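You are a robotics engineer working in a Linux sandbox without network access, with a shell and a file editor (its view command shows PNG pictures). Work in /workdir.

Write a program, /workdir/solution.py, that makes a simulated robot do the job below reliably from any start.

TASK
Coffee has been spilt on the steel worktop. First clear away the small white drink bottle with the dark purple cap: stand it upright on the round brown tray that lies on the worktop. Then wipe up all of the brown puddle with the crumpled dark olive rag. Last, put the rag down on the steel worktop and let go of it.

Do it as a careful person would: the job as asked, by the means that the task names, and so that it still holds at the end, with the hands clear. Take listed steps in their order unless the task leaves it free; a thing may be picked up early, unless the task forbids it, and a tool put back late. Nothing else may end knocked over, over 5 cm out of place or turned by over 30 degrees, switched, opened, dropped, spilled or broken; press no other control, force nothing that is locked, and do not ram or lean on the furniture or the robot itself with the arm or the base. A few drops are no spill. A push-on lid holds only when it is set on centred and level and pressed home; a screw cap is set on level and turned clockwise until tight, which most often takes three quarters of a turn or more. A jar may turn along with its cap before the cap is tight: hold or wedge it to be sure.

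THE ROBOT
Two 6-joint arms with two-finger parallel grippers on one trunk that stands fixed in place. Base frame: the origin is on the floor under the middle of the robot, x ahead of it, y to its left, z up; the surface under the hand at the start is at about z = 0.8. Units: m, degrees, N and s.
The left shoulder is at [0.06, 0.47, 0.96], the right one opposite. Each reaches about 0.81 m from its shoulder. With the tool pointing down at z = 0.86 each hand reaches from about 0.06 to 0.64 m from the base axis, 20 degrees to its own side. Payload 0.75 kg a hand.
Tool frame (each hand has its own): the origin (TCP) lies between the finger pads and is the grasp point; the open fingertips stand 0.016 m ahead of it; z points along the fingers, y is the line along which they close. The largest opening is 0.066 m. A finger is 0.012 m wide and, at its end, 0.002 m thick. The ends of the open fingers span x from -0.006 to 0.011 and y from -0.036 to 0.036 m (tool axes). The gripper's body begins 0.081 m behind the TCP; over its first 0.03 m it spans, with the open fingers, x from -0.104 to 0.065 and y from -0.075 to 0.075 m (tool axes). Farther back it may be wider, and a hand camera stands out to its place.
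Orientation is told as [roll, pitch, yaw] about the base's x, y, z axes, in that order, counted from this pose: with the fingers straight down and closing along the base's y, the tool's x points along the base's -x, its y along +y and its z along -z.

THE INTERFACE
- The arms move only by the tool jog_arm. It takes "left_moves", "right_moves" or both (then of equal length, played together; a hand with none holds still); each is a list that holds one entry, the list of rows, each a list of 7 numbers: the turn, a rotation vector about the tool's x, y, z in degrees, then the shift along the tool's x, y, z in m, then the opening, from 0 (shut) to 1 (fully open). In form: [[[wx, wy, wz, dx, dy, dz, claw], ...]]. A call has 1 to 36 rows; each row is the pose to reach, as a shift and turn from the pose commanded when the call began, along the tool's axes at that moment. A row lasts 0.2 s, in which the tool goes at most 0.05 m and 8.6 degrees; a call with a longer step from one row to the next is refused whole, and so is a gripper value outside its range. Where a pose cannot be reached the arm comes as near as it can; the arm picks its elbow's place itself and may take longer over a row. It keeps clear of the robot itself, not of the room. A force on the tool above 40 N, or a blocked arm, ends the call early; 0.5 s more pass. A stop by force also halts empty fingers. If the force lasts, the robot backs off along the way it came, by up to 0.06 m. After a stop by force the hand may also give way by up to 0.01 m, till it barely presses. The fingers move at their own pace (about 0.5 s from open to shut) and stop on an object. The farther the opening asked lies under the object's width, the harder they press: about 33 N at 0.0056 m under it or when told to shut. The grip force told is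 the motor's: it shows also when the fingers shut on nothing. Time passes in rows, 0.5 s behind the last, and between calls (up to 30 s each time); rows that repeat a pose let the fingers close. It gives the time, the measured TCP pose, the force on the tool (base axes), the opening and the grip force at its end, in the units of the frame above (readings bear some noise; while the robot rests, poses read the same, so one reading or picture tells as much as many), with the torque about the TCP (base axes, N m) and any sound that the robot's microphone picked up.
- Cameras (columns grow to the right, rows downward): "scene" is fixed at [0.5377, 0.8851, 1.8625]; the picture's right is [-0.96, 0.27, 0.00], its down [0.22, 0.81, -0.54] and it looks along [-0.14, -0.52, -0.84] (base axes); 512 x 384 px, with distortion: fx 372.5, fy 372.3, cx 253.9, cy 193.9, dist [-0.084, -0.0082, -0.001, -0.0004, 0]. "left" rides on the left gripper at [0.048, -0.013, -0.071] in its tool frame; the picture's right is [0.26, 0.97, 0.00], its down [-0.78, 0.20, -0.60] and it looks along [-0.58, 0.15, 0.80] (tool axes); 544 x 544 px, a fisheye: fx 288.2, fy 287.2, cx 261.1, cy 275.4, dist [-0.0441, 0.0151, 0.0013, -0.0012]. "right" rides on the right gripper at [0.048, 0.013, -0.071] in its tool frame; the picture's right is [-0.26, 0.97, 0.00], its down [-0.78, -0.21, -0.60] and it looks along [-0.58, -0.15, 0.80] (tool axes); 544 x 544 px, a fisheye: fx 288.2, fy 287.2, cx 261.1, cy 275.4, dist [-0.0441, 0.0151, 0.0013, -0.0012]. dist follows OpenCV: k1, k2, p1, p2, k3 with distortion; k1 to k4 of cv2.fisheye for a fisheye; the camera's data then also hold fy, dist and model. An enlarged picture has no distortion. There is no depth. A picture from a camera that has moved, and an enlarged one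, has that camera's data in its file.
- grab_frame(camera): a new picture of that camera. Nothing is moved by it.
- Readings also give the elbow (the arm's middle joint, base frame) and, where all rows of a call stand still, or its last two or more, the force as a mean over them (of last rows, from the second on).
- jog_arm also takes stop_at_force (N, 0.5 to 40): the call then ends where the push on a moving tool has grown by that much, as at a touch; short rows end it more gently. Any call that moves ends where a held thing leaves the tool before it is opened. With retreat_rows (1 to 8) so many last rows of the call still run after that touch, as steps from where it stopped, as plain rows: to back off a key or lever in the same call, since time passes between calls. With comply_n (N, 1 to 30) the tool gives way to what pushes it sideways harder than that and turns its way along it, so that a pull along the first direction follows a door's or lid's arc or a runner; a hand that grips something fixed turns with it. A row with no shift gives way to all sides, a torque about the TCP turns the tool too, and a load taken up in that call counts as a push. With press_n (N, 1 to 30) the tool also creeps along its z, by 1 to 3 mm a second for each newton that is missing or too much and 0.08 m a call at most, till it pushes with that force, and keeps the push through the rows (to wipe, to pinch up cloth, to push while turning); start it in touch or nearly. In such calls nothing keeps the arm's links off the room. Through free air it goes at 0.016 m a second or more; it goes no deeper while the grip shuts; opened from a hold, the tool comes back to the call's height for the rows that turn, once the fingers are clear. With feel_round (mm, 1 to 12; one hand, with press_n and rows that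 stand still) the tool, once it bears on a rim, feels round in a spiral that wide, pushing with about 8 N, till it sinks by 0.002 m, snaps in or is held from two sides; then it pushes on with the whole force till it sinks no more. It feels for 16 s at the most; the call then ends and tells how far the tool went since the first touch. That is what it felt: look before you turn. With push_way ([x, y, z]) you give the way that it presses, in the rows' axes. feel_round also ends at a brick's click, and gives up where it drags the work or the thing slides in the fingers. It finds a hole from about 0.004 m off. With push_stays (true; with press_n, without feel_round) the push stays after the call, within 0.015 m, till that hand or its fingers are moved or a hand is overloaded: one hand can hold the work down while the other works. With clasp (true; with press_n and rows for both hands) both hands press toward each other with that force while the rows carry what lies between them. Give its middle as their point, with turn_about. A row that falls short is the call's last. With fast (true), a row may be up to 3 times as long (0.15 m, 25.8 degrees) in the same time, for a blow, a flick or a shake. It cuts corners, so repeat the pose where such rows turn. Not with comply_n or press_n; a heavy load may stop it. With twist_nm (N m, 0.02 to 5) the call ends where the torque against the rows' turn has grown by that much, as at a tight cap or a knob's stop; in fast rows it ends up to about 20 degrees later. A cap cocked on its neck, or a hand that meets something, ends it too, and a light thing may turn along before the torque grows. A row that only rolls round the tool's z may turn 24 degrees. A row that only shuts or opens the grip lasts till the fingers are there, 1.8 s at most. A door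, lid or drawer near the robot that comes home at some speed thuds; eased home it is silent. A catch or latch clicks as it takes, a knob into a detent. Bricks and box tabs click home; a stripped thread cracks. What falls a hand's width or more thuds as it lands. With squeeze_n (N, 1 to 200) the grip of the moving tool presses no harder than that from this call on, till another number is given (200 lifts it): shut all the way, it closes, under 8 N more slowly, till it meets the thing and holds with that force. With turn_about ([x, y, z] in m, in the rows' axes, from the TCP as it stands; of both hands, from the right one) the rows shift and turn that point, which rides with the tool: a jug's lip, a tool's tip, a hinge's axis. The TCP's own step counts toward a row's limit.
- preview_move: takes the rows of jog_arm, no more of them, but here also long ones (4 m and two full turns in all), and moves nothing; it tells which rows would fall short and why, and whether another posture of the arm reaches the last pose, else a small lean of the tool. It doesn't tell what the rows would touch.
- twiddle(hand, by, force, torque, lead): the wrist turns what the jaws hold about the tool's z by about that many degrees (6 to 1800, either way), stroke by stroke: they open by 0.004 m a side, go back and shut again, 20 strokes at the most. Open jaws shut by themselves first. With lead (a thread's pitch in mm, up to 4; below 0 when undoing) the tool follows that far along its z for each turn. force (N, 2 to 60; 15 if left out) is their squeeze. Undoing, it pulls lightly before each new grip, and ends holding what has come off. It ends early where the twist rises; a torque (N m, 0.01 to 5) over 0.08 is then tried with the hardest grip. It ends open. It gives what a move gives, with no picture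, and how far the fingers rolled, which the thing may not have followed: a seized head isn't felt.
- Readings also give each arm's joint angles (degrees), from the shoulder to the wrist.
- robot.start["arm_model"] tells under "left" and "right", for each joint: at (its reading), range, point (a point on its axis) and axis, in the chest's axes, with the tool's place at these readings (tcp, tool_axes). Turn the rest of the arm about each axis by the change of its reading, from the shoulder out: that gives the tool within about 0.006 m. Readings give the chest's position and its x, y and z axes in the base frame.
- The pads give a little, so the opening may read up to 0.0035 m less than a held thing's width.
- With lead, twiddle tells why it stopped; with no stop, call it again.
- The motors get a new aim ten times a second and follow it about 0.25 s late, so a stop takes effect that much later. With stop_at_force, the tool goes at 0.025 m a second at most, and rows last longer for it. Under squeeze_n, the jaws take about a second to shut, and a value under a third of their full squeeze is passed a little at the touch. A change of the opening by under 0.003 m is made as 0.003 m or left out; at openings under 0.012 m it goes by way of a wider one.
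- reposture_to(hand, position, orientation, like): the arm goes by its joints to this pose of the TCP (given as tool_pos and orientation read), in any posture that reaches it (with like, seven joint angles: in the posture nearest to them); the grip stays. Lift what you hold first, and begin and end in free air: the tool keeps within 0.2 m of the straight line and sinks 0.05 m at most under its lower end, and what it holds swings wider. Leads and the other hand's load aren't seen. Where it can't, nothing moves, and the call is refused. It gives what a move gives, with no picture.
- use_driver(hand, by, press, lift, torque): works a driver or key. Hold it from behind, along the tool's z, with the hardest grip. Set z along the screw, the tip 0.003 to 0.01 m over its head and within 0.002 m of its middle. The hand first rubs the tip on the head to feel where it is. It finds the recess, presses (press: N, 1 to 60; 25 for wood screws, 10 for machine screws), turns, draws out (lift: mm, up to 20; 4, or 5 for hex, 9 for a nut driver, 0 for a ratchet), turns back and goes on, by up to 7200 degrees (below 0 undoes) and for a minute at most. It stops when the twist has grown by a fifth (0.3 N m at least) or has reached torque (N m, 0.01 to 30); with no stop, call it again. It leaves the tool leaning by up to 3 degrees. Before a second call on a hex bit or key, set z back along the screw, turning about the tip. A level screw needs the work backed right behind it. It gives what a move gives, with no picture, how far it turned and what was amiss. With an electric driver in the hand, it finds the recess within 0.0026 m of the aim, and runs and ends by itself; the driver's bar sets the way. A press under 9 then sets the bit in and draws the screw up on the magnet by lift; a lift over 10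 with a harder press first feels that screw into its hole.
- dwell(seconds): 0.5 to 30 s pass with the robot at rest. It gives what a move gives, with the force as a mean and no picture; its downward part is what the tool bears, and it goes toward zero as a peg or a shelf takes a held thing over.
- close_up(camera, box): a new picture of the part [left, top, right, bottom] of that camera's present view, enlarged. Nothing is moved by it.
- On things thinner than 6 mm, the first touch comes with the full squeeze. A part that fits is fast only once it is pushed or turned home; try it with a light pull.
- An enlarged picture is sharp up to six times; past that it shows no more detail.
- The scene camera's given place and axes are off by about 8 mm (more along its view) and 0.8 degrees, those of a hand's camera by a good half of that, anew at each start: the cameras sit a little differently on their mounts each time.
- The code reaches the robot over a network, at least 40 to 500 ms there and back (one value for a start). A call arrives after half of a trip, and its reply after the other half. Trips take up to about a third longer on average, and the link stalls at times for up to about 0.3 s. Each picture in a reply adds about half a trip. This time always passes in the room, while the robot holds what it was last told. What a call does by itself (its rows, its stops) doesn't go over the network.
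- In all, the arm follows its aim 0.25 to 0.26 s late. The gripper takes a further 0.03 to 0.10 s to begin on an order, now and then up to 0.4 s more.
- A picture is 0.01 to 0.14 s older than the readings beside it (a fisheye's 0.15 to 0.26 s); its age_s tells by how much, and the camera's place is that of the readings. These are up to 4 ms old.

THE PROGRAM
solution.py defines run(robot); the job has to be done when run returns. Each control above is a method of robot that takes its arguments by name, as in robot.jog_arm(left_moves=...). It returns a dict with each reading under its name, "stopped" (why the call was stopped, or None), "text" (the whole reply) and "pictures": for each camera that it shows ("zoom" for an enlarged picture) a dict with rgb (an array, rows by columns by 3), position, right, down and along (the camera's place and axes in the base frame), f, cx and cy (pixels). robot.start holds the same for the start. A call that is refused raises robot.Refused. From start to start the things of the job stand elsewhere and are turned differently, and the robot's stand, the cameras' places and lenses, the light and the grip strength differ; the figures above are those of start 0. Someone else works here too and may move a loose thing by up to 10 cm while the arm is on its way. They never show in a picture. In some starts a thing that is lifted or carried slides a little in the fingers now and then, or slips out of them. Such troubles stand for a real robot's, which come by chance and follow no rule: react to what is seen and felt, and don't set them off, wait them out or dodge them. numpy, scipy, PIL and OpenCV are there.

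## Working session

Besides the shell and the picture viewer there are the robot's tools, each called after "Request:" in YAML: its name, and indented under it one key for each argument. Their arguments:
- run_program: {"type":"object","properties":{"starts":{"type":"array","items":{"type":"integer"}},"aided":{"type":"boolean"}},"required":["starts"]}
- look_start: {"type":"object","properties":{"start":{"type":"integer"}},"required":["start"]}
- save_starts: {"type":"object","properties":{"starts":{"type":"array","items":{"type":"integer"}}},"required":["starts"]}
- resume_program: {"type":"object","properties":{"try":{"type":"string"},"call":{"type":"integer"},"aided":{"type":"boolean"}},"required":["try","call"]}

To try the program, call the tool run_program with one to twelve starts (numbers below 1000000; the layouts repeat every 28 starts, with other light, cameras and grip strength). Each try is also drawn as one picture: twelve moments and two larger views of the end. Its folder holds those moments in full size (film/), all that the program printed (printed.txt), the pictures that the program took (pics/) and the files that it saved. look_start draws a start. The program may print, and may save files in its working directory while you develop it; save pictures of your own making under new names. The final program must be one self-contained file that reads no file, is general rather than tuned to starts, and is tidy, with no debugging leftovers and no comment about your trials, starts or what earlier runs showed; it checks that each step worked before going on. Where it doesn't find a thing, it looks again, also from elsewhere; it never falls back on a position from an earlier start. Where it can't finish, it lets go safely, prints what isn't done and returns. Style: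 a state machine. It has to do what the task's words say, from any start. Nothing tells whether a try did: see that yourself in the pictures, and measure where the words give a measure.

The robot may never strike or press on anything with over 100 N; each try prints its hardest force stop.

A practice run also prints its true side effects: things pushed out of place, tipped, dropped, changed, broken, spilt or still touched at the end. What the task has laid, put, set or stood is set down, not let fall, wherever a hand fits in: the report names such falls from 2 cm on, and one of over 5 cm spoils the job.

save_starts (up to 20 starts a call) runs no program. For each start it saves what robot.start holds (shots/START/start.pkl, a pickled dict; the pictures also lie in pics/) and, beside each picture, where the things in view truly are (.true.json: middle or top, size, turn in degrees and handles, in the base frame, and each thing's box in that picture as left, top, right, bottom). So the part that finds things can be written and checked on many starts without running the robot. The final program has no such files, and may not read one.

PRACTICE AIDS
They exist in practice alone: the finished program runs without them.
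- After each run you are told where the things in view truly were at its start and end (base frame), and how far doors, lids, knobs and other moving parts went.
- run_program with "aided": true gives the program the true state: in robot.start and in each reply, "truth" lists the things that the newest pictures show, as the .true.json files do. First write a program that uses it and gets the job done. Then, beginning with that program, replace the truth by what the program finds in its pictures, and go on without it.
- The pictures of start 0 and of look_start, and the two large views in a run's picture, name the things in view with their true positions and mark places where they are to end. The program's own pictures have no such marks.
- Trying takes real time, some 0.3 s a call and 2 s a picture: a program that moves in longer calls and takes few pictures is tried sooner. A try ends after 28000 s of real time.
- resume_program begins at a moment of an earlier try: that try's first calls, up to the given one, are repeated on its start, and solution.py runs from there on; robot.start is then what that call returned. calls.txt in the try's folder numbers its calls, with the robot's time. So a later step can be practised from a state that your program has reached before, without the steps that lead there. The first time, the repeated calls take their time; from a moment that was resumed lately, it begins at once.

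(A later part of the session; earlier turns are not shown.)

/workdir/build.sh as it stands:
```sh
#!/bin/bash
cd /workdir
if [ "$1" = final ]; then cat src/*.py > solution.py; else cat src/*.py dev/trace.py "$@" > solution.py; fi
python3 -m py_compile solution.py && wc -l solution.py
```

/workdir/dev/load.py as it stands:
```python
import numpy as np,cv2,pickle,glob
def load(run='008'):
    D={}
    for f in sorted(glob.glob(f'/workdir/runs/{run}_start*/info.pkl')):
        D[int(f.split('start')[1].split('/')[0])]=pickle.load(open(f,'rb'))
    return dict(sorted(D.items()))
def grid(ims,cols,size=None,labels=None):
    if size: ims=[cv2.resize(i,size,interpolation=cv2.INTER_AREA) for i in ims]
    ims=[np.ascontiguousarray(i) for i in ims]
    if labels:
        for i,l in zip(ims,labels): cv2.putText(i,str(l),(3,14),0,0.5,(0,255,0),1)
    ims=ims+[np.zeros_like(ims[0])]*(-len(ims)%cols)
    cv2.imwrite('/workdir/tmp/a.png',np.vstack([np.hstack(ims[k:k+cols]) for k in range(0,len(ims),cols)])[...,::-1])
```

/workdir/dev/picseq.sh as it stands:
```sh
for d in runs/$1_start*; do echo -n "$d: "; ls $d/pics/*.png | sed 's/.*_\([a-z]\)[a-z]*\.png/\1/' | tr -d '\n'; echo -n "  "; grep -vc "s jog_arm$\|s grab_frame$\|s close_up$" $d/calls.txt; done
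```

Request:
run_program:
  starts: [112,113,114,115,116,117,118,119]

```text
start 112: the program ran to its end; ended at 158 s after 76 calls; force stops 0; side effects: none; picture: runs/027_start112/film.png
truly, at the start (base frame, m): yoghurt drink bottle middle [0.405, -0.054, 0.893], turned -156.0 degrees; serving tray middle [0.48, 0.18, 0.812], turned -90.0 degrees; wiping rag middle [0.528, -0.125, 0.814], its own corners [[0.463, -0.073, 0.802], [0.552, -0.043, 0.802], [0.533, -0.035, 0.804], [0.459, -0.235, 0.811]], 31% lying open; steel worktop top [0.5, 0.2, 0.8], turned -90.0 degrees; bottle cap middle [0.405, -0.054, 0.98], turned -155.0 degrees; scale power key middle [0.44, -0.412, 0.823], slid to -0.0 (shut 0.0, open 0.002); mint sprig middle [0.673, -0.233, 0.837], turned -90.0 degrees; bottle cap middle [0.686, -0.303, 0.949], turned -110.0 degrees; ribbed glass middle [0.673, -0.233, 0.836], turned -90.0 degrees; bar spoon middle [0.736, -0.175, 0.959], turned 132.0 degrees; steel muddler middle [0.719, -0.204, 0.883], turned -90.0 degrees; bottle cap middle [0.664, -0.396, 1.034], turned -98.0 degrees; squeeze bottle middle [0.686, -0.303, 0.869], turned -110.0 degrees; bar scale middle [0.506, -0.472, 0.815], turned -82.0 degrees; coconut milk bottle middle [0.664, -0.396, 0.919], turned -98.0 degrees; long muddler middle [0.772, -0.179, 0.977], turned -90.0 degrees
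truly, at the end (base frame, m): yoghurt drink bottle middle [0.464, 0.165, 0.898], turned -136.0 degrees; serving tray middle [0.48, 0.18, 0.812], turned -90.0 degrees; wiping rag middle [0.53, -0.132, 0.817], its own corners [[0.522, -0.099, 0.802], [0.542, -0.052, 0.802], [0.527, -0.05, 0.802], [0.473, -0.143, 0.802]], 23% lying open; steel worktop top [0.5, 0.2, 0.8], turned -90.0 degrees; scale power key middle [0.44, -0.412, 0.823], slid to -0.0 (shut 0.0, open 0.002); scale tare key middle [0.459, -0.547, 0.823], slid to -0.0 (shut 0.0, open 0.002); bottle cap middle [0.628, -0.49, 1.106], turned 20.0 degrees; bar scale middle [0.506, -0.472, 0.815], turned -82.0 degrees; coffee cup middle [0.311, 0.713, 0.834], turned -178.0 degrees; bottle cap middle [0.464, 0.165, 0.985], turned -136.0 degrees; coffee cup middle [0.508, 0.578, 0.834], turned -117.0 degrees; saucer middle [0.52, 0.439, 0.81], turned -90.0 degrees; blood orange syrup bottle middle [0.628, -0.49, 0.957], turned 20.0 degrees; bottle cap middle [0.664, -0.396, 1.034], turned -98.0 degrees; bottle cap middle [0.648, -0.668, 1.034], turned -145.0 degrees; coconut milk bottle middle [0.664, -0.396, 0.919], turned -98.0 degrees
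truly, parts that move: scale power key slides from 0 (shut) to 2 (open) mm: -0 at the start, -0 to -0 on the way, -0 at the end; scale tare key slides from 0 (shut) to 2 (open) mm: -0 at the start, -0 to -0 on the way, -0 at the end
Done: the bottle stands on the tray, the puddle is wiped up, the rag is put down.

start 113: the program ran to its end; ended at 233 s after 128 calls; force stops 0; side effects: yoghurt drink tipped; yoghurt drink was dropped, not set down; rag was laid on the spill, not wiped over it; picture: runs/027_start113/film.png
truly, at the start (base frame, m): yoghurt drink bottle middle [0.442, -0.053, 0.893], turned 101.0 degrees; serving tray middle [0.53, 0.18, 0.812], turned -90.0 degrees; wiping rag middle [0.578, -0.125, 0.814], its own corners [[0.513, -0.073, 0.802], [0.602, -0.043, 0.802], [0.583, -0.036, 0.804], [0.509, -0.235, 0.811]], 31% lying open; steel worktop top [0.55, 0.2, 0.8], turned -90.0 degrees; bottle cap middle [0.442, -0.053, 0.98], turned 101.0 degrees; scale power key middle [0.49, -0.413, 0.823], slid to -0.0 (shut 0.0, open 0.002); saucer middle [0.571, 0.439, 0.81], turned -90.0 degrees; mint sprig middle [0.723, -0.233, 0.837], turned -90.0 degrees; ribbed glass middle [0.723, -0.233, 0.836], turned -90.0 degrees; bottle cap middle [0.736, -0.303, 0.949], turned -110.0 degrees
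truly, at the end (base frame, m): yoghurt drink bottle middle [0.473, -0.214, 0.832], turned 110.0 degrees; serving tray middle [0.53, 0.18, 0.812], turned -90.0 degrees; wiping rag middle [0.598, -0.127, 0.812], its own corners [[0.517, -0.094, 0.802], [0.603, -0.04, 0.802], [0.583, -0.036, 0.804], [0.558, -0.252, 0.814]], 32% lying open; steel worktop top [0.55, 0.2, 0.8], turned -90.0 degrees; scale power key middle [0.49, -0.413, 0.823], slid to -0.0 (shut 0.0, open 0.002); bottle cap middle [0.391, -0.241, 0.831], turned 110.0 degrees; scale tare key middle [0.509, -0.547, 0.823], slid to -0.0 (shut 0.0, open 0.002); coffee cup middle [0.361, 0.713, 0.834], turned -178.0 degrees; bar scale middle [0.556, -0.472, 0.815], turned -82.0 degrees; bottle cap middle [0.678, -0.49, 1.106], turned 20.0 degrees; coffee cup middle [0.558, 0.578, 0.834], turned -117.0 degrees; saucer middle [0.571, 0.439, 0.81], turned -90.0 degrees; blood orange syrup bottle middle [0.678, -0.49, 0.957], turned 20.0 degrees
truly, parts that move: scale power key slides from 0 (shut) to 2 (open) mm: -0 at the start, -0 to -0 on the way, -0 at the end; scale tare key slides from 0 (shut) to 2 (open) mm: -0 at the start, -0 to -0 on the way, -0 at the end
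Stopped: no success at the step 'find_bottle'. Not done: stand the bottle on the tray, wipe up the puddle, put the rag down.

start 114: the program ran to its end; ended at 153 s after 78 calls; force stops 0; side effects: none; picture: runs/027_start114/film.png
truly, at the start (base frame, m): yoghurt drink bottle middle [0.415, -0.067, 0.893], turned -88.0 degrees; serving tray middle [0.48, 0.18, 0.812], turned -90.0 degrees; wiping rag middle [0.528, -0.125, 0.814], its own corners [[0.463, -0.073, 0.802], [0.552, -0.043, 0.802], [0.533, -0.035, 0.804], [0.459, -0.235, 0.811]], 31% lying open; steel worktop top [0.5, 0.2, 0.8], turned -90.0 degrees; bottle cap middle [0.415, -0.067, 0.98], turned -88.0 degrees; saucer middle [0.52, 0.439, 0.81], turned -90.0 degrees; scale power key middle [0.44, -0.412, 0.823], slid to -0.0 (shut 0.0, open 0.002); bottle cap middle [0.686, -0.303, 0.949], turned -110.0 degrees; mint sprig middle [0.673, -0.233, 0.837], turned -90.0 degrees; ribbed glass middle [0.673, -0.233, 0.836], turned -90.0 degrees; bar spoon middle [0.736, -0.175, 0.959], turned 132.0 degrees; steel muddler middle [0.719, -0.204, 0.883], turned -90.0 degrees; bottle cap middle [0.664, -0.396, 1.034], turned -98.0 degrees; squeeze bottle middle [0.686, -0.303, 0.869], turned -110.0 degrees; bar scale middle [0.506, -0.472, 0.815], turned -82.0 degrees; coconut milk bottle middle [0.664, -0.396, 0.919], turned -98.0 degrees
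truly, at the end (base frame, m): yoghurt drink bottle middle [0.464, 0.204, 0.898], turned -65.0 degrees; serving tray middle [0.48, 0.18, 0.812], turned -90.0 degrees; wiping rag middle [0.521, -0.129, 0.813], its own corners [[0.468, -0.072, 0.802], [0.531, -0.046, 0.802], [0.513, -0.048, 0.808], [0.453, -0.157, 0.802]], 30% lying open; steel worktop top [0.5, 0.2, 0.8], turned -90.0 degrees; scale power key middle [0.44, -0.412, 0.823], slid to -0.0 (shut 0.0, open 0.002); scale tare key middle [0.459, -0.547, 0.823], slid to -0.0 (shut 0.0, open 0.002); bottle cap middle [0.464, 0.204, 0.985], turned -65.0 degrees; bottle cap middle [0.628, -0.49, 1.106], turned 20.0 degrees; bar scale middle [0.506, -0.472, 0.815], turned -82.0 degrees; coffee cup middle [0.311, 0.713, 0.834], turned -178.0 degrees; coffee cup middle [0.508, 0.578, 0.834], turned -117.0 degrees; saucer middle [0.52, 0.439, 0.81], turned -90.0 degrees; blood orange syrup bottle middle [0.628, -0.49, 0.957], turned 20.0 degrees; bottle cap middle [0.664, -0.396, 1.034], turned -98.0 degrees; bottle cap middle [0.648, -0.668, 1.034], turned -145.0 degrees; coconut milk bottle middle [0.664, -0.396, 0.919], turned -98.0 degrees
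truly, parts that move: scale power key slides from 0 (shut) to 2 (open) mm: -0 at the start, -0 to -0 on the way, -0 at the end; scale tare key slides from 0 (shut) to 2 (open) mm: -0 at the start, -0 to -0 on the way, -0 at the end
Done: the bottle stands on the tray, the puddle is wiped up, the rag is put down.

start 115: the program ran to its end; ended at 159 s after 75 calls; force stops 0; side effects: none; picture: runs/027_start115/film.png
truly, at the start (base frame, m): yoghurt drink bottle middle [0.41, -0.052, 0.893], turned -22.0 degrees; serving tray middle [0.48, 0.18, 0.812], turned -90.0 degrees; wiping rag middle [0.528, -0.125, 0.814], its own corners [[0.463, -0.073, 0.802], [0.552, -0.043, 0.802], [0.533, -0.036, 0.804], [0.459, -0.235, 0.811]], 31% lying open; steel worktop top [0.5, 0.2, 0.8], turned -90.0 degrees; bottle cap middle [0.41, -0.052, 0.98], turned -22.0 degrees; scale power key middle [0.44, -0.413, 0.823], slid to -0.0 (shut 0.0, open 0.002); mint sprig middle [0.673, -0.233, 0.837], turned -90.0 degrees; ribbed glass middle [0.673, -0.233, 0.836], turned -90.0 degrees; bottle cap middle [0.686, -0.303, 0.949], turned -110.0 degrees; bar spoon middle [0.736, -0.175, 0.959], turned 132.0 degrees; saucer middle [0.521, 0.439, 0.81], turned -90.0 degrees; steel muddler middle [0.719, -0.204, 0.883], turned -90.0 degrees; squeeze bottle middle [0.686, -0.303, 0.869], turned -110.0 degrees; bar spoon middle [0.772, -0.106, 0.958], turned -8.0 degrees; bottle cap middle [0.664, -0.396, 1.034], turned -98.0 degrees; long muddler middle [0.772, -0.18, 0.977], turned -90.0 degrees
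truly, at the end (base frame, m): yoghurt drink bottle middle [0.471, 0.16, 0.898], turned -3.0 degrees; serving tray middle [0.48, 0.18, 0.812], turned -90.0 degrees; wiping rag middle [0.534, -0.138, 0.814], its own corners [[0.482, -0.13, 0.802], [0.537, -0.05, 0.802], [0.525, -0.05, 0.804], [0.488, -0.162, 0.802]], 26% lying open; steel worktop top [0.5, 0.2, 0.8], turned -90.0 degrees; scale power key middle [0.44, -0.413, 0.823], slid to -0.0 (shut 0.0, open 0.002); scale tare key middle [0.459, -0.547, 0.823], slid to -0.0 (shut 0.0, open 0.002); bottle cap middle [0.628, -0.49, 1.106], turned 20.0 degrees; coffee cup middle [0.311, 0.713, 0.834], turned -178.0 degrees; bar scale middle [0.506, -0.472, 0.815], turned -82.0 degrees; coffee cup middle [0.508, 0.578, 0.834], turned -117.0 degrees; bottle cap middle [0.471, 0.16, 0.985], turned -3.0 degrees; saucer middle [0.521, 0.439, 0.81], turned -90.0 degrees; blood orange syrup bottle middle [0.628, -0.49, 0.957], turned 20.0 degrees; bottle cap middle [0.664, -0.396, 1.034], turned -98.0 degrees; bottle cap middle [0.648, -0.668, 1.034], turned -145.0 degrees; coconut milk bottle middle [0.664, -0.396, 0.919], turned -98.0 degrees
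truly, parts that move: scale power key slides from 0 (shut) to 2 (open) mm: -0 at the start, -0 to -0 on the way, -0 at the end; scale tare key slides from 0 (shut) to 2 (open) mm: -0 at the start, -0 to -0 on the way, -0 at the end
Done: the bottle stands on the tray, the puddle is wiped up, the rag is put down.

start 116: the program ran to its end; ended at 167 s after 76 calls; force stops 0; side effects: none; picture: runs/027_start116/film.png
truly, at the start (base frame, m): yoghurt drink bottle middle [0.391, -0.045, 0.893], turned -179.0 degrees; serving tray middle [0.48, 0.18, 0.812], turned -90.0 degrees; wiping rag middle [0.528, -0.125, 0.814], its own corners [[0.463, -0.073, 0.802], [0.552, -0.043, 0.802], [0.533, -0.035, 0.804], [0.459, -0.235, 0.811]], 31% lying open; steel worktop top [0.5, 0.2, 0.8], turned -90.0 degrees; bottle cap middle [0.391, -0.045, 0.98], turned -179.0 degrees; scale power key middle [0.44, -0.412, 0.823], slid to -0.0 (shut 0.0, open 0.002); mint sprig middle [0.673, -0.233, 0.837], turned -90.0 degrees; ribbed glass middle [0.673, -0.233, 0.836], turned -90.0 degrees; bottle cap middle [0.686, -0.303, 0.949], turned -110.0 degrees; bar spoon middle [0.736, -0.175, 0.959], turned 132.0 degrees; steel muddler middle [0.719, -0.204, 0.883], turned -90.0 degrees; saucer middle [0.52, 0.439, 0.81], turned -90.0 degrees; squeeze bottle middle [0.686, -0.303, 0.869], turned -110.0 degrees; bar spoon middle [0.772, -0.106, 0.958], turned -8.0 degrees; bottle cap middle [0.664, -0.396, 1.034], turned -98.0 degrees; long muddler middle [0.772, -0.179, 0.977], turned -90.0 degrees
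truly, at the end (base frame, m): yoghurt drink bottle middle [0.473, 0.165, 0.898], turned -161.0 degrees; serving tray middle [0.48, 0.18, 0.812], turned -90.0 degrees; wiping rag middle [0.527, -0.127, 0.815], its own corners [[0.488, -0.07, 0.802], [0.534, -0.043, 0.802], [0.522, -0.044, 0.804], [0.464, -0.141, 0.802]], 27% lying open; steel worktop top [0.5, 0.2, 0.8], turned -90.0 degrees; scale power key middle [0.44, -0.412, 0.823], slid to -0.0 (shut 0.0, open 0.002); scale tare key middle [0.459, -0.547, 0.823], slid to -0.0 (shut 0.0, open 0.002); bottle cap middle [0.628, -0.49, 1.106], turned 20.0 degrees; bar scale middle [0.506, -0.472, 0.815], turned -82.0 degrees; coffee cup middle [0.311, 0.713, 0.834], turned -178.0 degrees; coffee cup middle [0.508, 0.578, 0.834], turned -117.0 degrees; bottle cap middle [0.473, 0.165, 0.985], turned -161.0 degrees; saucer middle [0.52, 0.439, 0.81], turned -90.0 degrees; blood orange syrup bottle middle [0.628, -0.49, 0.957], turned 20.0 degrees; bottle cap middle [0.664, -0.396, 1.034], turned -98.0 degrees; bottle cap middle [0.648, -0.668, 1.034], turned -145.0 degrees; coconut milk bottle middle [0.664, -0.396, 0.919], turned -98.0 degrees
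truly, parts that move: scale power key slides from 0 (shut) to 2 (open) mm: -0 at the start, -0 to -0 on the way, -0 at the end; scale tare key slides from 0 (shut) to 2 (open) mm: -0 at the start, -0 to -0 on the way, -0 at the end
Done: the bottle stands on the tray, the puddle is wiped up, the rag is put down.

start 117: the program ran to its end; ended at 202 s after 101 calls; force stops 0; side effects: none; picture: runs/027_start117/film.png
truly, at the start (base frame, m): yoghurt drink bottle middle [0.45, -0.052, 0.893], turned 164.0 degrees; serving tray middle [0.53, 0.18, 0.812], turned -90.0 degrees; wiping rag middle [0.578, -0.125, 0.814], its own corners [[0.513, -0.073, 0.802], [0.602, -0.043, 0.802], [0.583, -0.035, 0.804], [0.509, -0.235, 0.811]], 31% lying open; steel worktop top [0.55, 0.2, 0.8], turned -90.0 degrees; bottle cap middle [0.45, -0.052, 0.98], turned 164.0 degrees; scale power key middle [0.49, -0.412, 0.823], slid to -0.0 (shut 0.0, open 0.002); saucer middle [0.57, 0.439, 0.81], turned -90.0 degrees
truly, at the end (base frame, m): yoghurt drink bottle middle [0.517, 0.166, 0.898], turned -176.0 degrees; serving tray middle [0.53, 0.18, 0.812], turned -90.0 degrees; wiping rag middle [0.581, -0.13, 0.814], its own corners [[0.541, -0.106, 0.802], [0.588, -0.045, 0.802], [0.568, -0.044, 0.802], [0.531, -0.167, 0.802]], 26% lying open; steel worktop top [0.55, 0.2, 0.8], turned -90.0 degrees; scale power key middle [0.49, -0.412, 0.823], slid to -0.0 (shut 0.0, open 0.002); scale tare key middle [0.509, -0.547, 0.823], slid to -0.0 (shut 0.0, open 0.002); coffee cup middle [0.361, 0.713, 0.834], turned -178.0 degrees; bar scale middle [0.556, -0.472, 0.815], turned -82.0 degrees; bottle cap middle [0.517, 0.166, 0.985], turned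 -176.0 degrees; bottle cap middle [0.678, -0.49, 1.106], turned 20.0 degrees; coffee cup middle [0.558, 0.578, 0.834], turned -117.0 degrees; saucer middle [0.57, 0.439, 0.81], turned -90.0 degrees; blood orange syrup bottle middle [0.678, -0.49, 0.957], turned 20.0 degrees
truly, parts that move: scale power key slides from 0 (shut) to 2 (open) mm: -0 at the start, -0 to -0 on the way, -0 at the end; scale tare key slides from 0 (shut) to 2 (open) mm: -0 at the start, -0 to -0 on the way, -0 at the end
Done: the bottle stands on the tray, the puddle is wiped up, the rag is put down.

start 118: the program ran to its end; ended at 207 s after 82 calls; force stops 0; side effects: none; picture: runs/027_start118/film.png
truly, at the start (base frame, m): yoghurt drink bottle middle [0.459, -0.048, 0.893], turned -82.0 degrees; serving tray middle [0.53, 0.18, 0.812], turned -90.0 degrees; wiping rag middle [0.578, -0.125, 0.814], its own corners [[0.513, -0.073, 0.802], [0.602, -0.043, 0.802], [0.583, -0.035, 0.804], [0.509, -0.235, 0.811]], 31% lying open; steel worktop top [0.55, 0.2, 0.8], turned -90.0 degrees; bottle cap middle [0.459, -0.048, 0.98], turned -82.0 degrees; scale power key middle [0.49, -0.412, 0.823], slid to -0.0 (shut 0.0, open 0.002)
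truly, at the end (base frame, m): yoghurt drink bottle middle [0.49, 0.172, 0.898], turned -64.0 degrees; serving tray middle [0.53, 0.18, 0.812], turned -90.0 degrees; wiping rag middle [0.595, -0.151, 0.814], its own corners [[0.529, -0.151, 0.802], [0.61, -0.058, 0.802], [0.601, -0.064, 0.806], [0.531, -0.18, 0.802]], 28% lying open; steel worktop top [0.55, 0.2, 0.8], turned -90.0 degrees; scale power key middle [0.49, -0.412, 0.823], slid to -0.0 (shut 0.0, open 0.002); scale tare key middle [0.509, -0.547, 0.823], slid to -0.0 (shut 0.0, open 0.002); coffee cup middle [0.361, 0.713, 0.834], turned -178.0 degrees; bottle cap middle [0.49, 0.172, 0.985], turned -64.0 degrees; bar scale middle [0.556, -0.472, 0.815], turned -82.0 degrees; bottle cap middle [0.678, -0.49, 1.106], turned 20.0 degrees; coffee cup middle [0.558, 0.578, 0.834], turned -117.0 degrees; saucer middle [0.57, 0.439, 0.81], turned -90.0 degrees; blood orange syrup bottle middle [0.678, -0.49, 0.957], turned 20.0 degrees
truly, parts that move: scale power key slides from 0 (shut) to 2 (open) mm: -0 at the start, -0 to -0 on the way, -0 at the end; scale tare key slides from 0 (shut) to 2 (open) mm: -0 at the start, -0 to -0 on the way, -0 at the end
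Done: the bottle stands on the tray, the puddle is wiped up, the rag is put down.

start 119: the program ran to its end; ended at 159 s after 76 calls; force stops 0; side effects: none; picture: runs/027_start119/film.png
truly, at the start (base frame, m): yoghurt drink bottle middle [0.414, -0.075, 0.893], turned 85.0 degrees; serving tray middle [0.48, 0.18, 0.812], turned -90.0 degrees; wiping rag middle [0.528, -0.125, 0.814], its own corners [[0.463, -0.073, 0.802], [0.552, -0.043, 0.802], [0.533, -0.035, 0.804], [0.459, -0.235, 0.811]], 31% lying open; steel worktop top [0.5, 0.2, 0.8], turned -90.0 degrees; bottle cap middle [0.414, -0.075, 0.98], turned 85.0 degrees; scale power key middle [0.44, -0.412, 0.823], slid to -0.0 (shut 0.0, open 0.002); mint sprig middle [0.673, -0.233, 0.837], turned -90.0 degrees; bottle cap middle [0.686, -0.303, 0.949], turned -110.0 degrees; ribbed glass middle [0.673, -0.233, 0.836], turned -90.0 degrees; bar spoon middle [0.736, -0.175, 0.959], turned 132.0 degrees; steel muddler middle [0.719, -0.204, 0.883], turned -90.0 degrees; squeeze bottle middle [0.686, -0.303, 0.869], turned -110.0 degrees; bottle cap middle [0.664, -0.396, 1.034], turned -98.0 degrees; bar spoon middle [0.772, -0.106, 0.958], turned -8.0 degrees; long muddler middle [0.772, -0.179, 0.977], turned -90.0 degrees; bar scale middle [0.506, -0.472, 0.815], turned -82.0 degrees
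truly, at the end (base frame, m): yoghurt drink bottle middle [0.481, 0.137, 0.898], turned 102.0 degrees; serving tray middle [0.48, 0.18, 0.812], turned -90.0 degrees; wiping rag middle [0.533, -0.135, 0.816], its own corners [[0.483, -0.119, 0.802], [0.544, -0.052, 0.802], [0.531, -0.051, 0.804], [0.491, -0.165, 0.802]], 23% lying open; steel worktop top [0.5, 0.2, 0.8], turned -90.0 degrees; scale power key middle [0.44, -0.412, 0.823], slid to -0.0 (shut 0.0, open 0.002); scale tare key middle [0.459, -0.547, 0.823], slid to -0.0 (shut 0.0, open 0.002); bottle cap middle [0.628, -0.49, 1.106], turned 20.0 degrees; coffee cup middle [0.311, 0.713, 0.834], turned -178.0 degrees; bar scale middle [0.506, -0.472, 0.815], turned -82.0 degrees; coffee cup middle [0.508, 0.578, 0.834], turned -117.0 degrees; saucer middle [0.52, 0.439, 0.81], turned -90.0 degrees; blood orange syrup bottle middle [0.628, -0.49, 0.957], turned 20.0 degrees; bottle cap middle [0.664, -0.396, 1.034], turned -98.0 degrees; bottle cap middle [0.481, 0.137, 0.985], turned 102.0 degrees; bottle cap middle [0.648, -0.668, 1.034], turned -145.0 degrees; coconut milk bottle middle [0.664, -0.396, 0.919], turned -98.0 degrees
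truly, parts that move: scale power key slides from 0 (shut) to 2 (open) mm: -0 at the start, -0 to -0 on the way, -0 at the end; scale tare key slides from 0 (shut) to 2 (open) mm: -0 at the start, -0 to -0 on the way, -0 at the end
Done: the bottle stands on the tray, the puddle is wiped up, the rag is put down.
```

```bash
cd /workdir; bash dev/picseq.sh 027; ls runs/027_start113/pics/*.png | xargs -n1 basename | tr '\n' ' '; awk '{printf "%s:%s%s ", $1,$2,substr($4,1,1)}' runs/027_start113/calls.txt; cat runs/027_start113/pics/$(ls runs/027_start113/pics | grep json | sed -n 5p)
```

```text
runs/027_start112: lrslslllslsrrrrrsrzr  0
runs/027_start113: lrslsllllrrrrrlsrslrsrlsrsllsllsllsrsllrsl  0
runs/027_start114: lrslslllslsrrrrrsrzr  0
runs/027_start115: lrslslllslsrrrrsrzr  0
runs/027_start116: lrslslllslsrrrrrsrzr  0
runs/027_start117: lrslslllllslllslsrrrrrsrzr  0
runs/027_start118: lrslslllslsrrrrrsrzrr  0
runs/027_start119: lrslslllslsrrrrsrzr  0
000_left.png 000_right.png 000_scene.png 006_left.png 008_scene.png 010_left.png 013_left.png 015_left.png 028_left.png 032_right.png 039_right.png 045_right.png 049_right.png 057_right.png 086_left.png 087_scene.png 091_right.png 092_scene.png 095_left.png 099_right.png 100_scene.png 102_right.png 107_left.png 108_scene.png 111_right.png 112_scene.png 115_left.png 119_left.png 120_scene.png 122_left.png 125_left.png 126_scene.png 128_left.png 131_left.png 132_scene.png 135_right.png 136_scene.png 139_left.png 143_left.png 146_right.png 147_scene.png 150_left.png 1:1.5j 2:5.5j 3:7.1j 4:10.5j 5:10.7g 6:11.2g 7:13.8j 8:14.0g 9:16.6j 10:16.9g 11:18.9j 12:19.1g 13:21.5j 14:22.5j 15:24.2j 16:25.8j 17:28.0j 18:30.4j 19:31.4j 20:33.1j 21:35.7j 22:36.0g 23:39.9j 24:42.9j 25:43.2g 26:50.8j 27:52.0j 28:53.2j 29:54.3j 30:55.5j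 31:55.7g 32:57.9j 33:59.3j 34:60.5j 35:61.7j 36:62.0g 37:64.0j 38:65.1j 39:65.4g 40:66.7j 41:67.9j 42:69.1j 43:70.3j 44:71.5j 45:72.6j 46:72.9g 47:75.2j 48:76.2j 49:78.6j 50:80.4j 51:82.1j 52:83.9j 53:85.9j 54:87.9j 55:89.8j 56:91.8j 57:93.8j 58:97.3j 59:100.9j 60:104.5j 61:107.5j 62:108.5j 63:110.5j 64:112.2j 65:116.0j 66:119.5j 67:119.8g 68:120.5g 69:124.2j 70:127.4j 71:127.7g 72:128.4g 73:131.9j 74:134.8j 75:135.1g 76:138.4j 77:141.4j 78:141.7g 79:142.4g 80:145.6j 81:145.9g 82:148.0j 83:151.8j 84:155.3j 85:155.6g 86:156.4g 87:160.2j 88:163.4j 89:163.6g 90:164.3g 91:167.8j 92:171.8j 93:172.0g 94:173.8j 95:175.4j 96:175.6g 97:176.3g 98:178.6j 99:178.8g 100:180.6j 101:182.3j 102:182.7g 103:183.3g 104:186.7j 105:187.0g 106:188.7j 107:191.7j 108:191.9g 109:192.5g 110:196.3j 111:199.5j 112:199.8g 113:200.5g 114:204.0j 115:209.2j 116:209.4g 117:211.7j 118:214.2j 119:214.5g 120:218.4j 121:221.2j 122:221.5g 123:222.2g 124:225.2j 125:228.0j 126:228.3g 127:230.2j 128:233.2j {"position": [1.1708, -0.4075, 1.6175], "right": [0.4792, 0.8777, 0.0], "down": [0.5635, -0.3077, -0.7667], "along": [-0.6729, 0.3674, -0.6421], "f": 479.4, "cx": 253.9, "cy": 193.9, "fy": 479.1, "dist": [-0.084, -0.0082, -0.001, -0.0004, 0], "model": "radial", "age_s": 0.037}
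```

View /workdir/runs/027_start113/film.png

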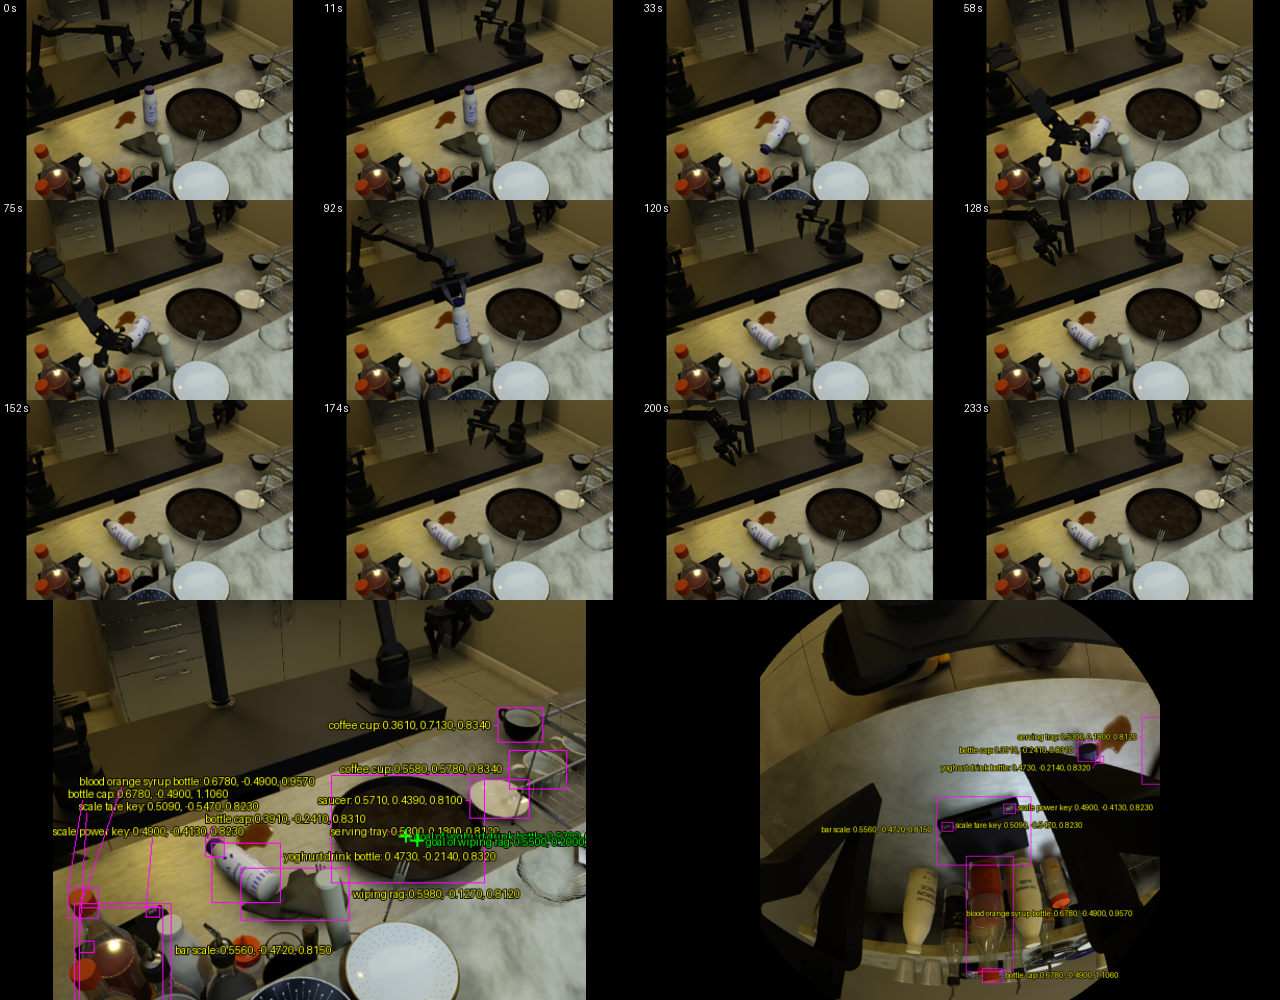

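```bash
cd /workdir; cp solution.py tmp/final_v1.py; cat > dev/pics.py <<'E'
import sys,glob
exec(open('/workdir/dev/load.py').read())
ims=[];lab=[]
for a in sys.argv[2:]:
    d,ns=a.split(':')
    for n in ns.split(','):
        f=glob.glob(f'/workdir/runs/{d}/pics/{int(n):03d}_*.png')[0]; im=cv2.imread(f)[...,::-1]
        s=370/max(im.shape[:2]); im=cv2.resize(im,None,fx=s,fy=s,interpolation=cv2.INTER_AREA)
        o=np.zeros((370,370,3),np.uint8); o[:im.shape[0],:im.shape[1]]=(255*(im/255.)**0.7); ims.append(o); lab.append(d[4:]+' '+f.split('/')[-1][:-4])
grid(ims,int(sys.argv[1]),None,lab)
E
python3 dev/pics.py 4 027_start113:13,15,28,32,57,86,91,95,99,102,115,119; ./build.sh
```

```text
962 solution.py
```

View /workdir/tmp/a.png

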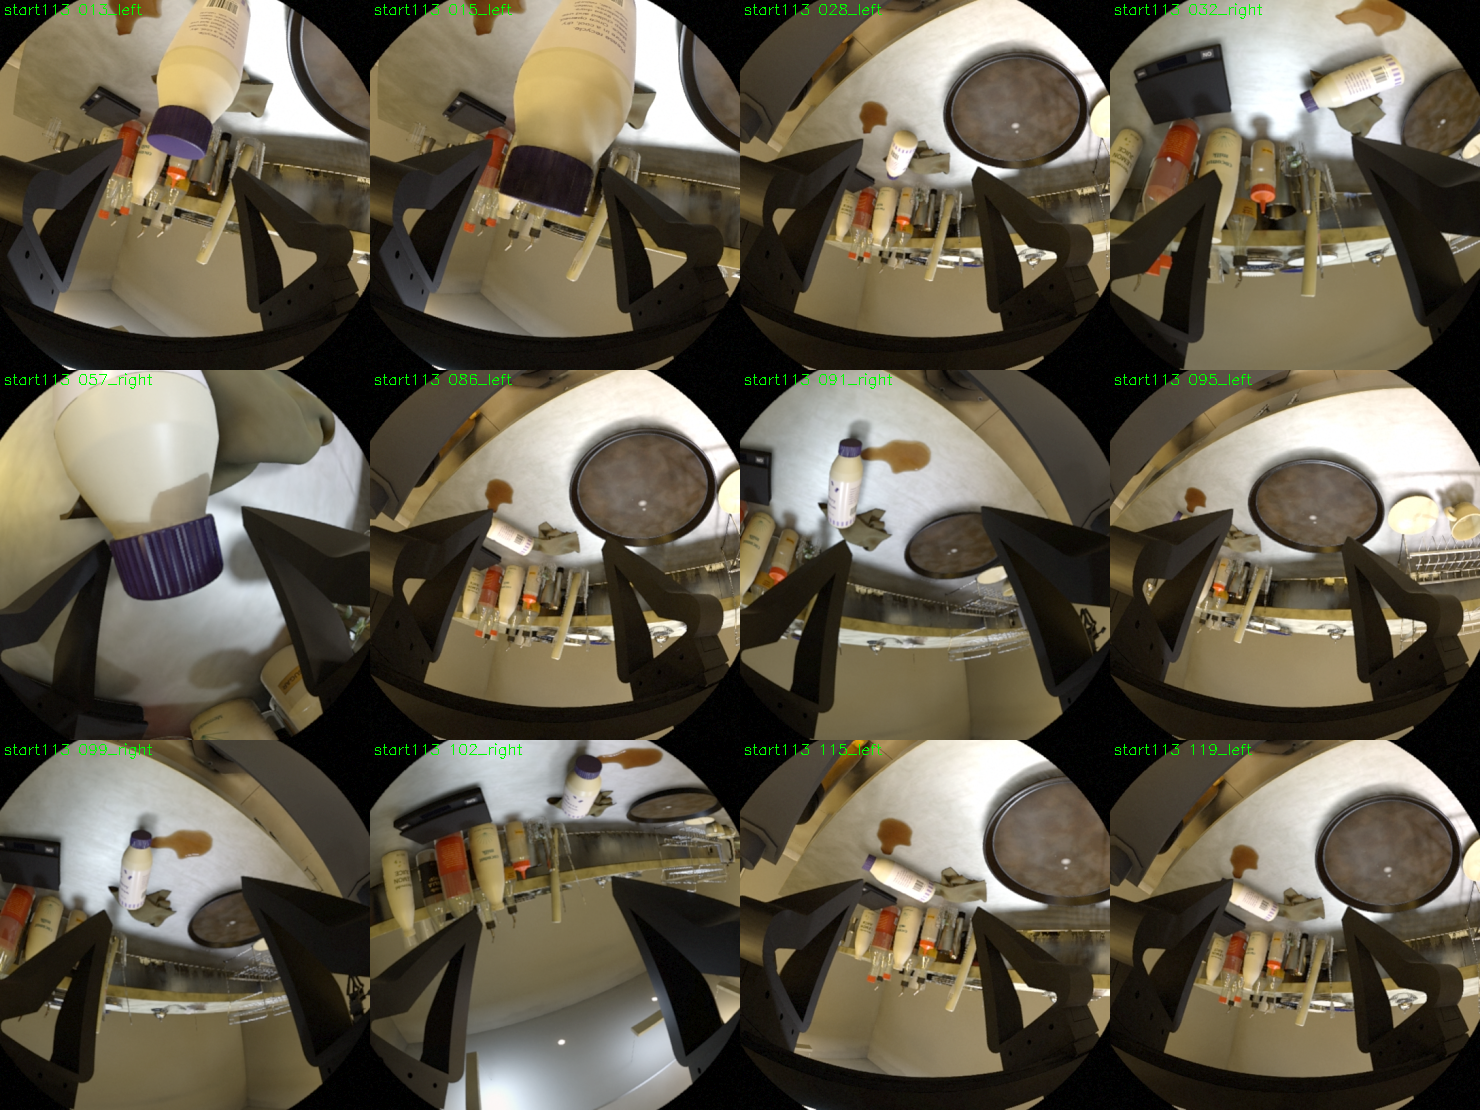

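Request:
run_program:
  starts: [113]
  aided: true

```text
start 113: the program ran to its end; ended at 175 s after 79 calls; force stops 0; side effects: none; picture: runs/028_start113/film.png
truly, at the start (base frame, m): yoghurt drink bottle middle [0.442, -0.053, 0.893], turned 101.0 degrees; serving tray middle [0.53, 0.18, 0.812], turned -90.0 degrees; wiping rag middle [0.578, -0.125, 0.814], its own corners [[0.513, -0.073, 0.802], [0.602, -0.043, 0.802], [0.583, -0.036, 0.804], [0.509, -0.235, 0.811]], 31% lying open; steel worktop top [0.55, 0.2, 0.8], turned -90.0 degrees; bottle cap middle [0.442, -0.053, 0.98], turned 101.0 degrees; scale power key middle [0.49, -0.413, 0.823], slid to -0.0 (shut 0.0, open 0.002); saucer middle [0.571, 0.439, 0.81], turned -90.0 degrees; mint sprig middle [0.723, -0.233, 0.837], turned -90.0 degrees; ribbed glass middle [0.723, -0.233, 0.836], turned -90.0 degrees; bottle cap middle [0.736, -0.303, 0.949], turned -110.0 degrees
truly, at the end (base frame, m): yoghurt drink bottle middle [0.497, 0.195, 0.898], turned 127.0 degrees; serving tray middle [0.53, 0.18, 0.812], turned -90.0 degrees; wiping rag middle [0.575, -0.134, 0.815], its own corners [[0.531, -0.112, 0.802], [0.586, -0.05, 0.802], [0.571, -0.05, 0.804], [0.527, -0.153, 0.802]], 24% lying open; steel worktop top [0.55, 0.2, 0.8], turned -90.0 degrees; scale power key middle [0.49, -0.413, 0.823], slid to -0.0 (shut 0.0, open 0.002); scale tare key middle [0.509, -0.547, 0.823], slid to -0.0 (shut 0.0, open 0.002); bottle cap middle [0.497, 0.195, 0.985], turned 127.0 degrees; coffee cup middle [0.361, 0.713, 0.834], turned -178.0 degrees; bar scale middle [0.556, -0.472, 0.815], turned -82.0 degrees; bottle cap middle [0.678, -0.49, 1.106], turned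 20.0 degrees; coffee cup middle [0.558, 0.578, 0.834], turned -117.0 degrees; saucer middle [0.571, 0.439, 0.81], turned -90.0 degrees; blood orange syrup bottle middle [0.678, -0.49, 0.957], turned 20.0 degrees
truly, parts that move: scale power key slides from 0 (shut) to 2 (open) mm: -0 at the start, -0 to -0 on the way, -0 at the end; scale tare key slides from 0 (shut) to 2 (open) mm: -0 at the start, -0 to -0 on the way, -0 at the end
Done: the bottle stands on the tray, the puddle is wiped up, the rag is put down.
find_bott@0 choose_ca@6 hover_by_@6 grasp_cap@8 carry_bot@14 set_bottl@23 check_bot@29 find_spil@33 locate_ra@35 pinch_rag@39 wipe@51 put_rag_d@62 check_wor@71 t 175.2
```

```bash
cd /workdir; sed -n 12,30p runs/028_start113/trace.txt | cut -c1-220; cat > dev/peek.py <<'E'
def run(robot):
    s = robot.start
    print({k: s[k] for k in s if k.startswith("left") and "joint" not in k and "elbow" not in k}, s["stopped"], [l for l in s["text"].splitlines() if "sound" in l or "heard" in l])
    r = robot.grab_frame(camera="scene"); robot.grab_frame(camera="left")
    print([(x["name"][:4], x["centre"], x.get("tilt")) for x in r["truth"] if x["name"][:4] == "yogh"])
E
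cp dev/peek.py solution.py
```

```text
== hover_by_cap
  7 t13.8 l n8 d[-0.132  0.006  0.092] [0.3712, 0.012, 1.069] [0.0, -46.2, -55.9] F [-8.0, 10.2, -2.3] op 0.066  
  8 grab_frame {'camera': 'left'} [('yogh', [0.442, -0.053, 0.893], 0), ('serv', [0.53, 0.18, 0.812], 0), ('wipi', [0.578, -0.125, 0.814], None)]
     find_cap [ 0.4472 -0.0515  0.9799]
== grasp_cap
  9 t16.8 l n8 d[-0.001  0.026  0.08 ] [0.4263, -0.0252, 1.0152] [0.1, -46.1, -53.8] F [-13.0, 16.4, -4.5] op 0.066  
  10 grab_frame {'camera': 'left'} [('yogh', [0.442, -0.053, 0.893], 0), ('serv', [0.53, 0.18, 0.812], 0), ('wipi', [0.578, -0.125, 0.814], None)]
     find_cap [ 0.4502 -0.0537  0.9755]
  11 t19.2 l n6 d[0.003 0.002 0.054] [0.4508, -0.0516, 0.9753] [-0.1, -46.3, -53.3] F [-14.4, 17.6, -1.6] op 0.066  
  12 grab_frame {'camera': 'left'} [('yogh', [0.442, -0.053, 0.893], 0), ('serv', [0.53, 0.18, 0.812], 0), ('wipi', [0.578, -0.125, 0.814], None)]
     find_cap [ 0.4501 -0.0546  0.9759]
  13 t22.1 l n6 d[0. 0. 0.] [0.4531, -0.0514, 0.9768] [1.0, -46.7, -54.4] F [-11.8, 16.6, 0.3] op 0.0359  
  14 t23.1 l n1 d[0. 0. 0.] [0.4532, -0.0515, 0.9768] [1.0, -46.7, -54.3] F [-11.1, 15.5, 0.4] op 0.036  
== carry_bottle
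  15 t24.9 l n5 d[-0.029  0.    -0.027] [0.4536, -0.0517, 0.9955] [0.4, -44.8, -53.5] F [-10.0, 14.4, -10.6] op 0.0359  
  16 t26.2 l n3 d[-0.015  0.    -0.015] [0.4536, -0.0534, 1.0009] [0.4, -45.1, -53.9] F [-1.6, 1.5, -10.7] op 0.0359  
  17 t27.6 l n3 d[-0.011  0.    -0.011] [0.4547, -0.0527, 1.0119] [1.1, -46.0, -54.5] F [7.4, -10.7, -7.8] op 0.0359  
  18 t29.0 l n3 d[ 0.006  0.015 -0.013] [0.4563, -0.0374, 1.023] [1.2, -47.6, -53.3] F [19.2, -24.3, -0.2] op 0.0359  
  19 t31.4 l n8 d[ 0.037  0.052 -0.03 ] [0.47, 0.0326, 1.0182] [0.0, -47.0, -47.5] F [18.3, -18.1, -2.0] op 0.0359  
```

Request:
resume_program:
  try: "027_start113"
  call: 16
  aided: true

```text
start 113: the program ran to its end; ended at 27 s after 2 calls; force stops 0; side effects: yoghurt drink is still touched; yoghurt drink/cap is still touched; picture: runs/029_start113/film.png
truly, at the start (base frame, m): yoghurt drink bottle middle [0.442, -0.053, 0.893], turned 101.0 degrees; serving tray middle [0.53, 0.18, 0.812], turned -90.0 degrees; wiping rag middle [0.578, -0.125, 0.814], its own corners [[0.513, -0.073, 0.802], [0.602, -0.043, 0.802], [0.583, -0.036, 0.804], [0.509, -0.235, 0.811]], 31% lying open; steel worktop top [0.55, 0.2, 0.8], turned -90.0 degrees; bottle cap middle [0.442, -0.053, 0.98], turned 101.0 degrees; scale power key middle [0.49, -0.413, 0.823], slid to -0.0 (shut 0.0, open 0.002); saucer middle [0.571, 0.439, 0.81], turned -90.0 degrees; mint sprig middle [0.723, -0.233, 0.837], turned -90.0 degrees; ribbed glass middle [0.723, -0.233, 0.836], turned -90.0 degrees; bottle cap middle [0.736, -0.303, 0.949], turned -110.0 degrees
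truly, at the end (base frame, m): yoghurt drink bottle middle [0.441, -0.053, 0.916], turned 102.0 degrees; serving tray middle [0.53, 0.18, 0.812], turned -90.0 degrees; wiping rag middle [0.578, -0.125, 0.814], its own corners [[0.513, -0.073, 0.802], [0.602, -0.043, 0.802], [0.583, -0.036, 0.804], [0.509, -0.235, 0.811]], 31% lying open; steel worktop top [0.55, 0.2, 0.8], turned -90.0 degrees; bottle cap middle [0.445, -0.053, 1.002], turned 102.0 degrees; scale power key middle [0.49, -0.413, 0.823], slid to -0.0 (shut 0.0, open 0.002); bar spoon middle [0.786, -0.175, 0.959], turned 132.0 degrees; mint sprig middle [0.723, -0.233, 0.837], turned -90.0 degrees; ribbed glass middle [0.723, -0.233, 0.836], turned -90.0 degrees; scale tare key middle [0.509, -0.547, 0.823], slid to -0.0 (shut 0.0, open 0.002); steel muddler middle [0.769, -0.204, 0.883], turned -90.0 degrees; bar spoon middle [0.822, -0.106, 0.958], turned -8.0 degrees; bottle cap middle [0.736, -0.303, 0.949], turned -110.0 degrees; long muddler middle [0.822, -0.18, 0.977], turned -90.0 degrees; squeeze bottle middle [0.736, -0.303, 0.869], turned -110.0 degrees; bar scale middle [0.556, -0.472, 0.815], turned -82.0 degrees
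truly, parts that move: scale power key slides from 0 (shut) to 2 (open) mm: -0 at the start, -0 to -0 on the way, -0 at the end; scale tare key slides from 0 (shut) to 2 (open) mm: -0 at the start, -0 to -0 on the way, -0 at the end
{'left_tool_pos': [0.4534, -0.0549, 0.998], 'left_orientation': [0.5, -46.3, -53.9], 'left_force': [6.6, -7.8, -9.0], 'left_ft_torque': [0.3, 0.28, -0.02], 'left_opening': 0.0355, 'left_gripper_force': 29.5} None []
[('yogh', [0.441, -0.052, 0.916], 2)]
```

Request:
resume_program:
  try: "027_start113"
  call: 17
  aided: true

```text
start 113: the program ran to its end; ended at 29 s after 2 calls; force stops 0; side effects: yoghurt drink tipped; yoghurt drink was dropped, not set down; picture: runs/030_start113/film.png
truly, at the start (base frame, m): yoghurt drink bottle middle [0.442, -0.053, 0.893], turned 101.0 degrees; serving tray middle [0.53, 0.18, 0.812], turned -90.0 degrees; wiping rag middle [0.578, -0.125, 0.814], its own corners [[0.513, -0.073, 0.802], [0.602, -0.043, 0.802], [0.583, -0.036, 0.804], [0.509, -0.235, 0.811]], 31% lying open; steel worktop top [0.55, 0.2, 0.8], turned -90.0 degrees; bottle cap middle [0.442, -0.053, 0.98], turned 101.0 degrees; scale power key middle [0.49, -0.413, 0.823], slid to -0.0 (shut 0.0, open 0.002); saucer middle [0.571, 0.439, 0.81], turned -90.0 degrees; mint sprig middle [0.723, -0.233, 0.837], turned -90.0 degrees; ribbed glass middle [0.723, -0.233, 0.836], turned -90.0 degrees; bottle cap middle [0.736, -0.303, 0.949], turned -110.0 degrees
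truly, at the end (base frame, m): yoghurt drink bottle middle [0.516, -0.163, 0.834], turned 54.0 degrees; serving tray middle [0.53, 0.18, 0.812], turned -90.0 degrees; wiping rag middle [0.579, -0.127, 0.812], its own corners [[0.512, -0.074, 0.802], [0.602, -0.043, 0.802], [0.583, -0.036, 0.804], [0.514, -0.239, 0.813]], 31% lying open; steel worktop top [0.55, 0.2, 0.8], turned -90.0 degrees; bottle cap middle [0.569, -0.232, 0.837], turned 54.0 degrees; scale power key middle [0.49, -0.413, 0.823], slid to -0.0 (shut 0.0, open 0.002); bar spoon middle [0.786, -0.175, 0.959], turned 132.0 degrees; scale tare key middle [0.509, -0.547, 0.823], slid to -0.0 (shut 0.0, open 0.002); mint sprig middle [0.723, -0.233, 0.837], turned -90.0 degrees; steel muddler middle [0.769, -0.204, 0.883], turned -90.0 degrees; ribbed glass middle [0.723, -0.233, 0.836], turned -90.0 degrees; bar spoon middle [0.822, -0.106, 0.958], turned -8.0 degrees; bottle cap middle [0.736, -0.303, 0.949], turned -110.0 degrees; long muddler middle [0.822, -0.18, 0.977], turned -90.0 degrees; bar scale middle [0.556, -0.472, 0.815], turned -82.0 degrees; bottle cap middle [0.678, -0.49, 1.106], turned 20.0 degrees
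truly, parts that move: scale power key slides from 0 (shut) to 2 (open) mm: -0 at the start, -0 to -0 on the way, -0 at the end; scale tare key slides from 0 (shut) to 2 (open) mm: -0 at the start, -0 to -0 on the way, -0 at the end
{'left_tool_pos': [0.4529, -0.0546, 1.0287], 'left_orientation': [0.4, -49.1, -53.9], 'left_force': [-5.6, 8.3, -4.4], 'left_ft_torque': [-0.34, -0.17, -0.01], 'left_opening': 0.0, 'left_gripper_force': 23.6} stopped in row 3 (left hand): the held thing left the tool; the commanded pose is now the measured one ['heard: thud']
[('yogh', [0.516, -0.163, 0.834], 88)]
```

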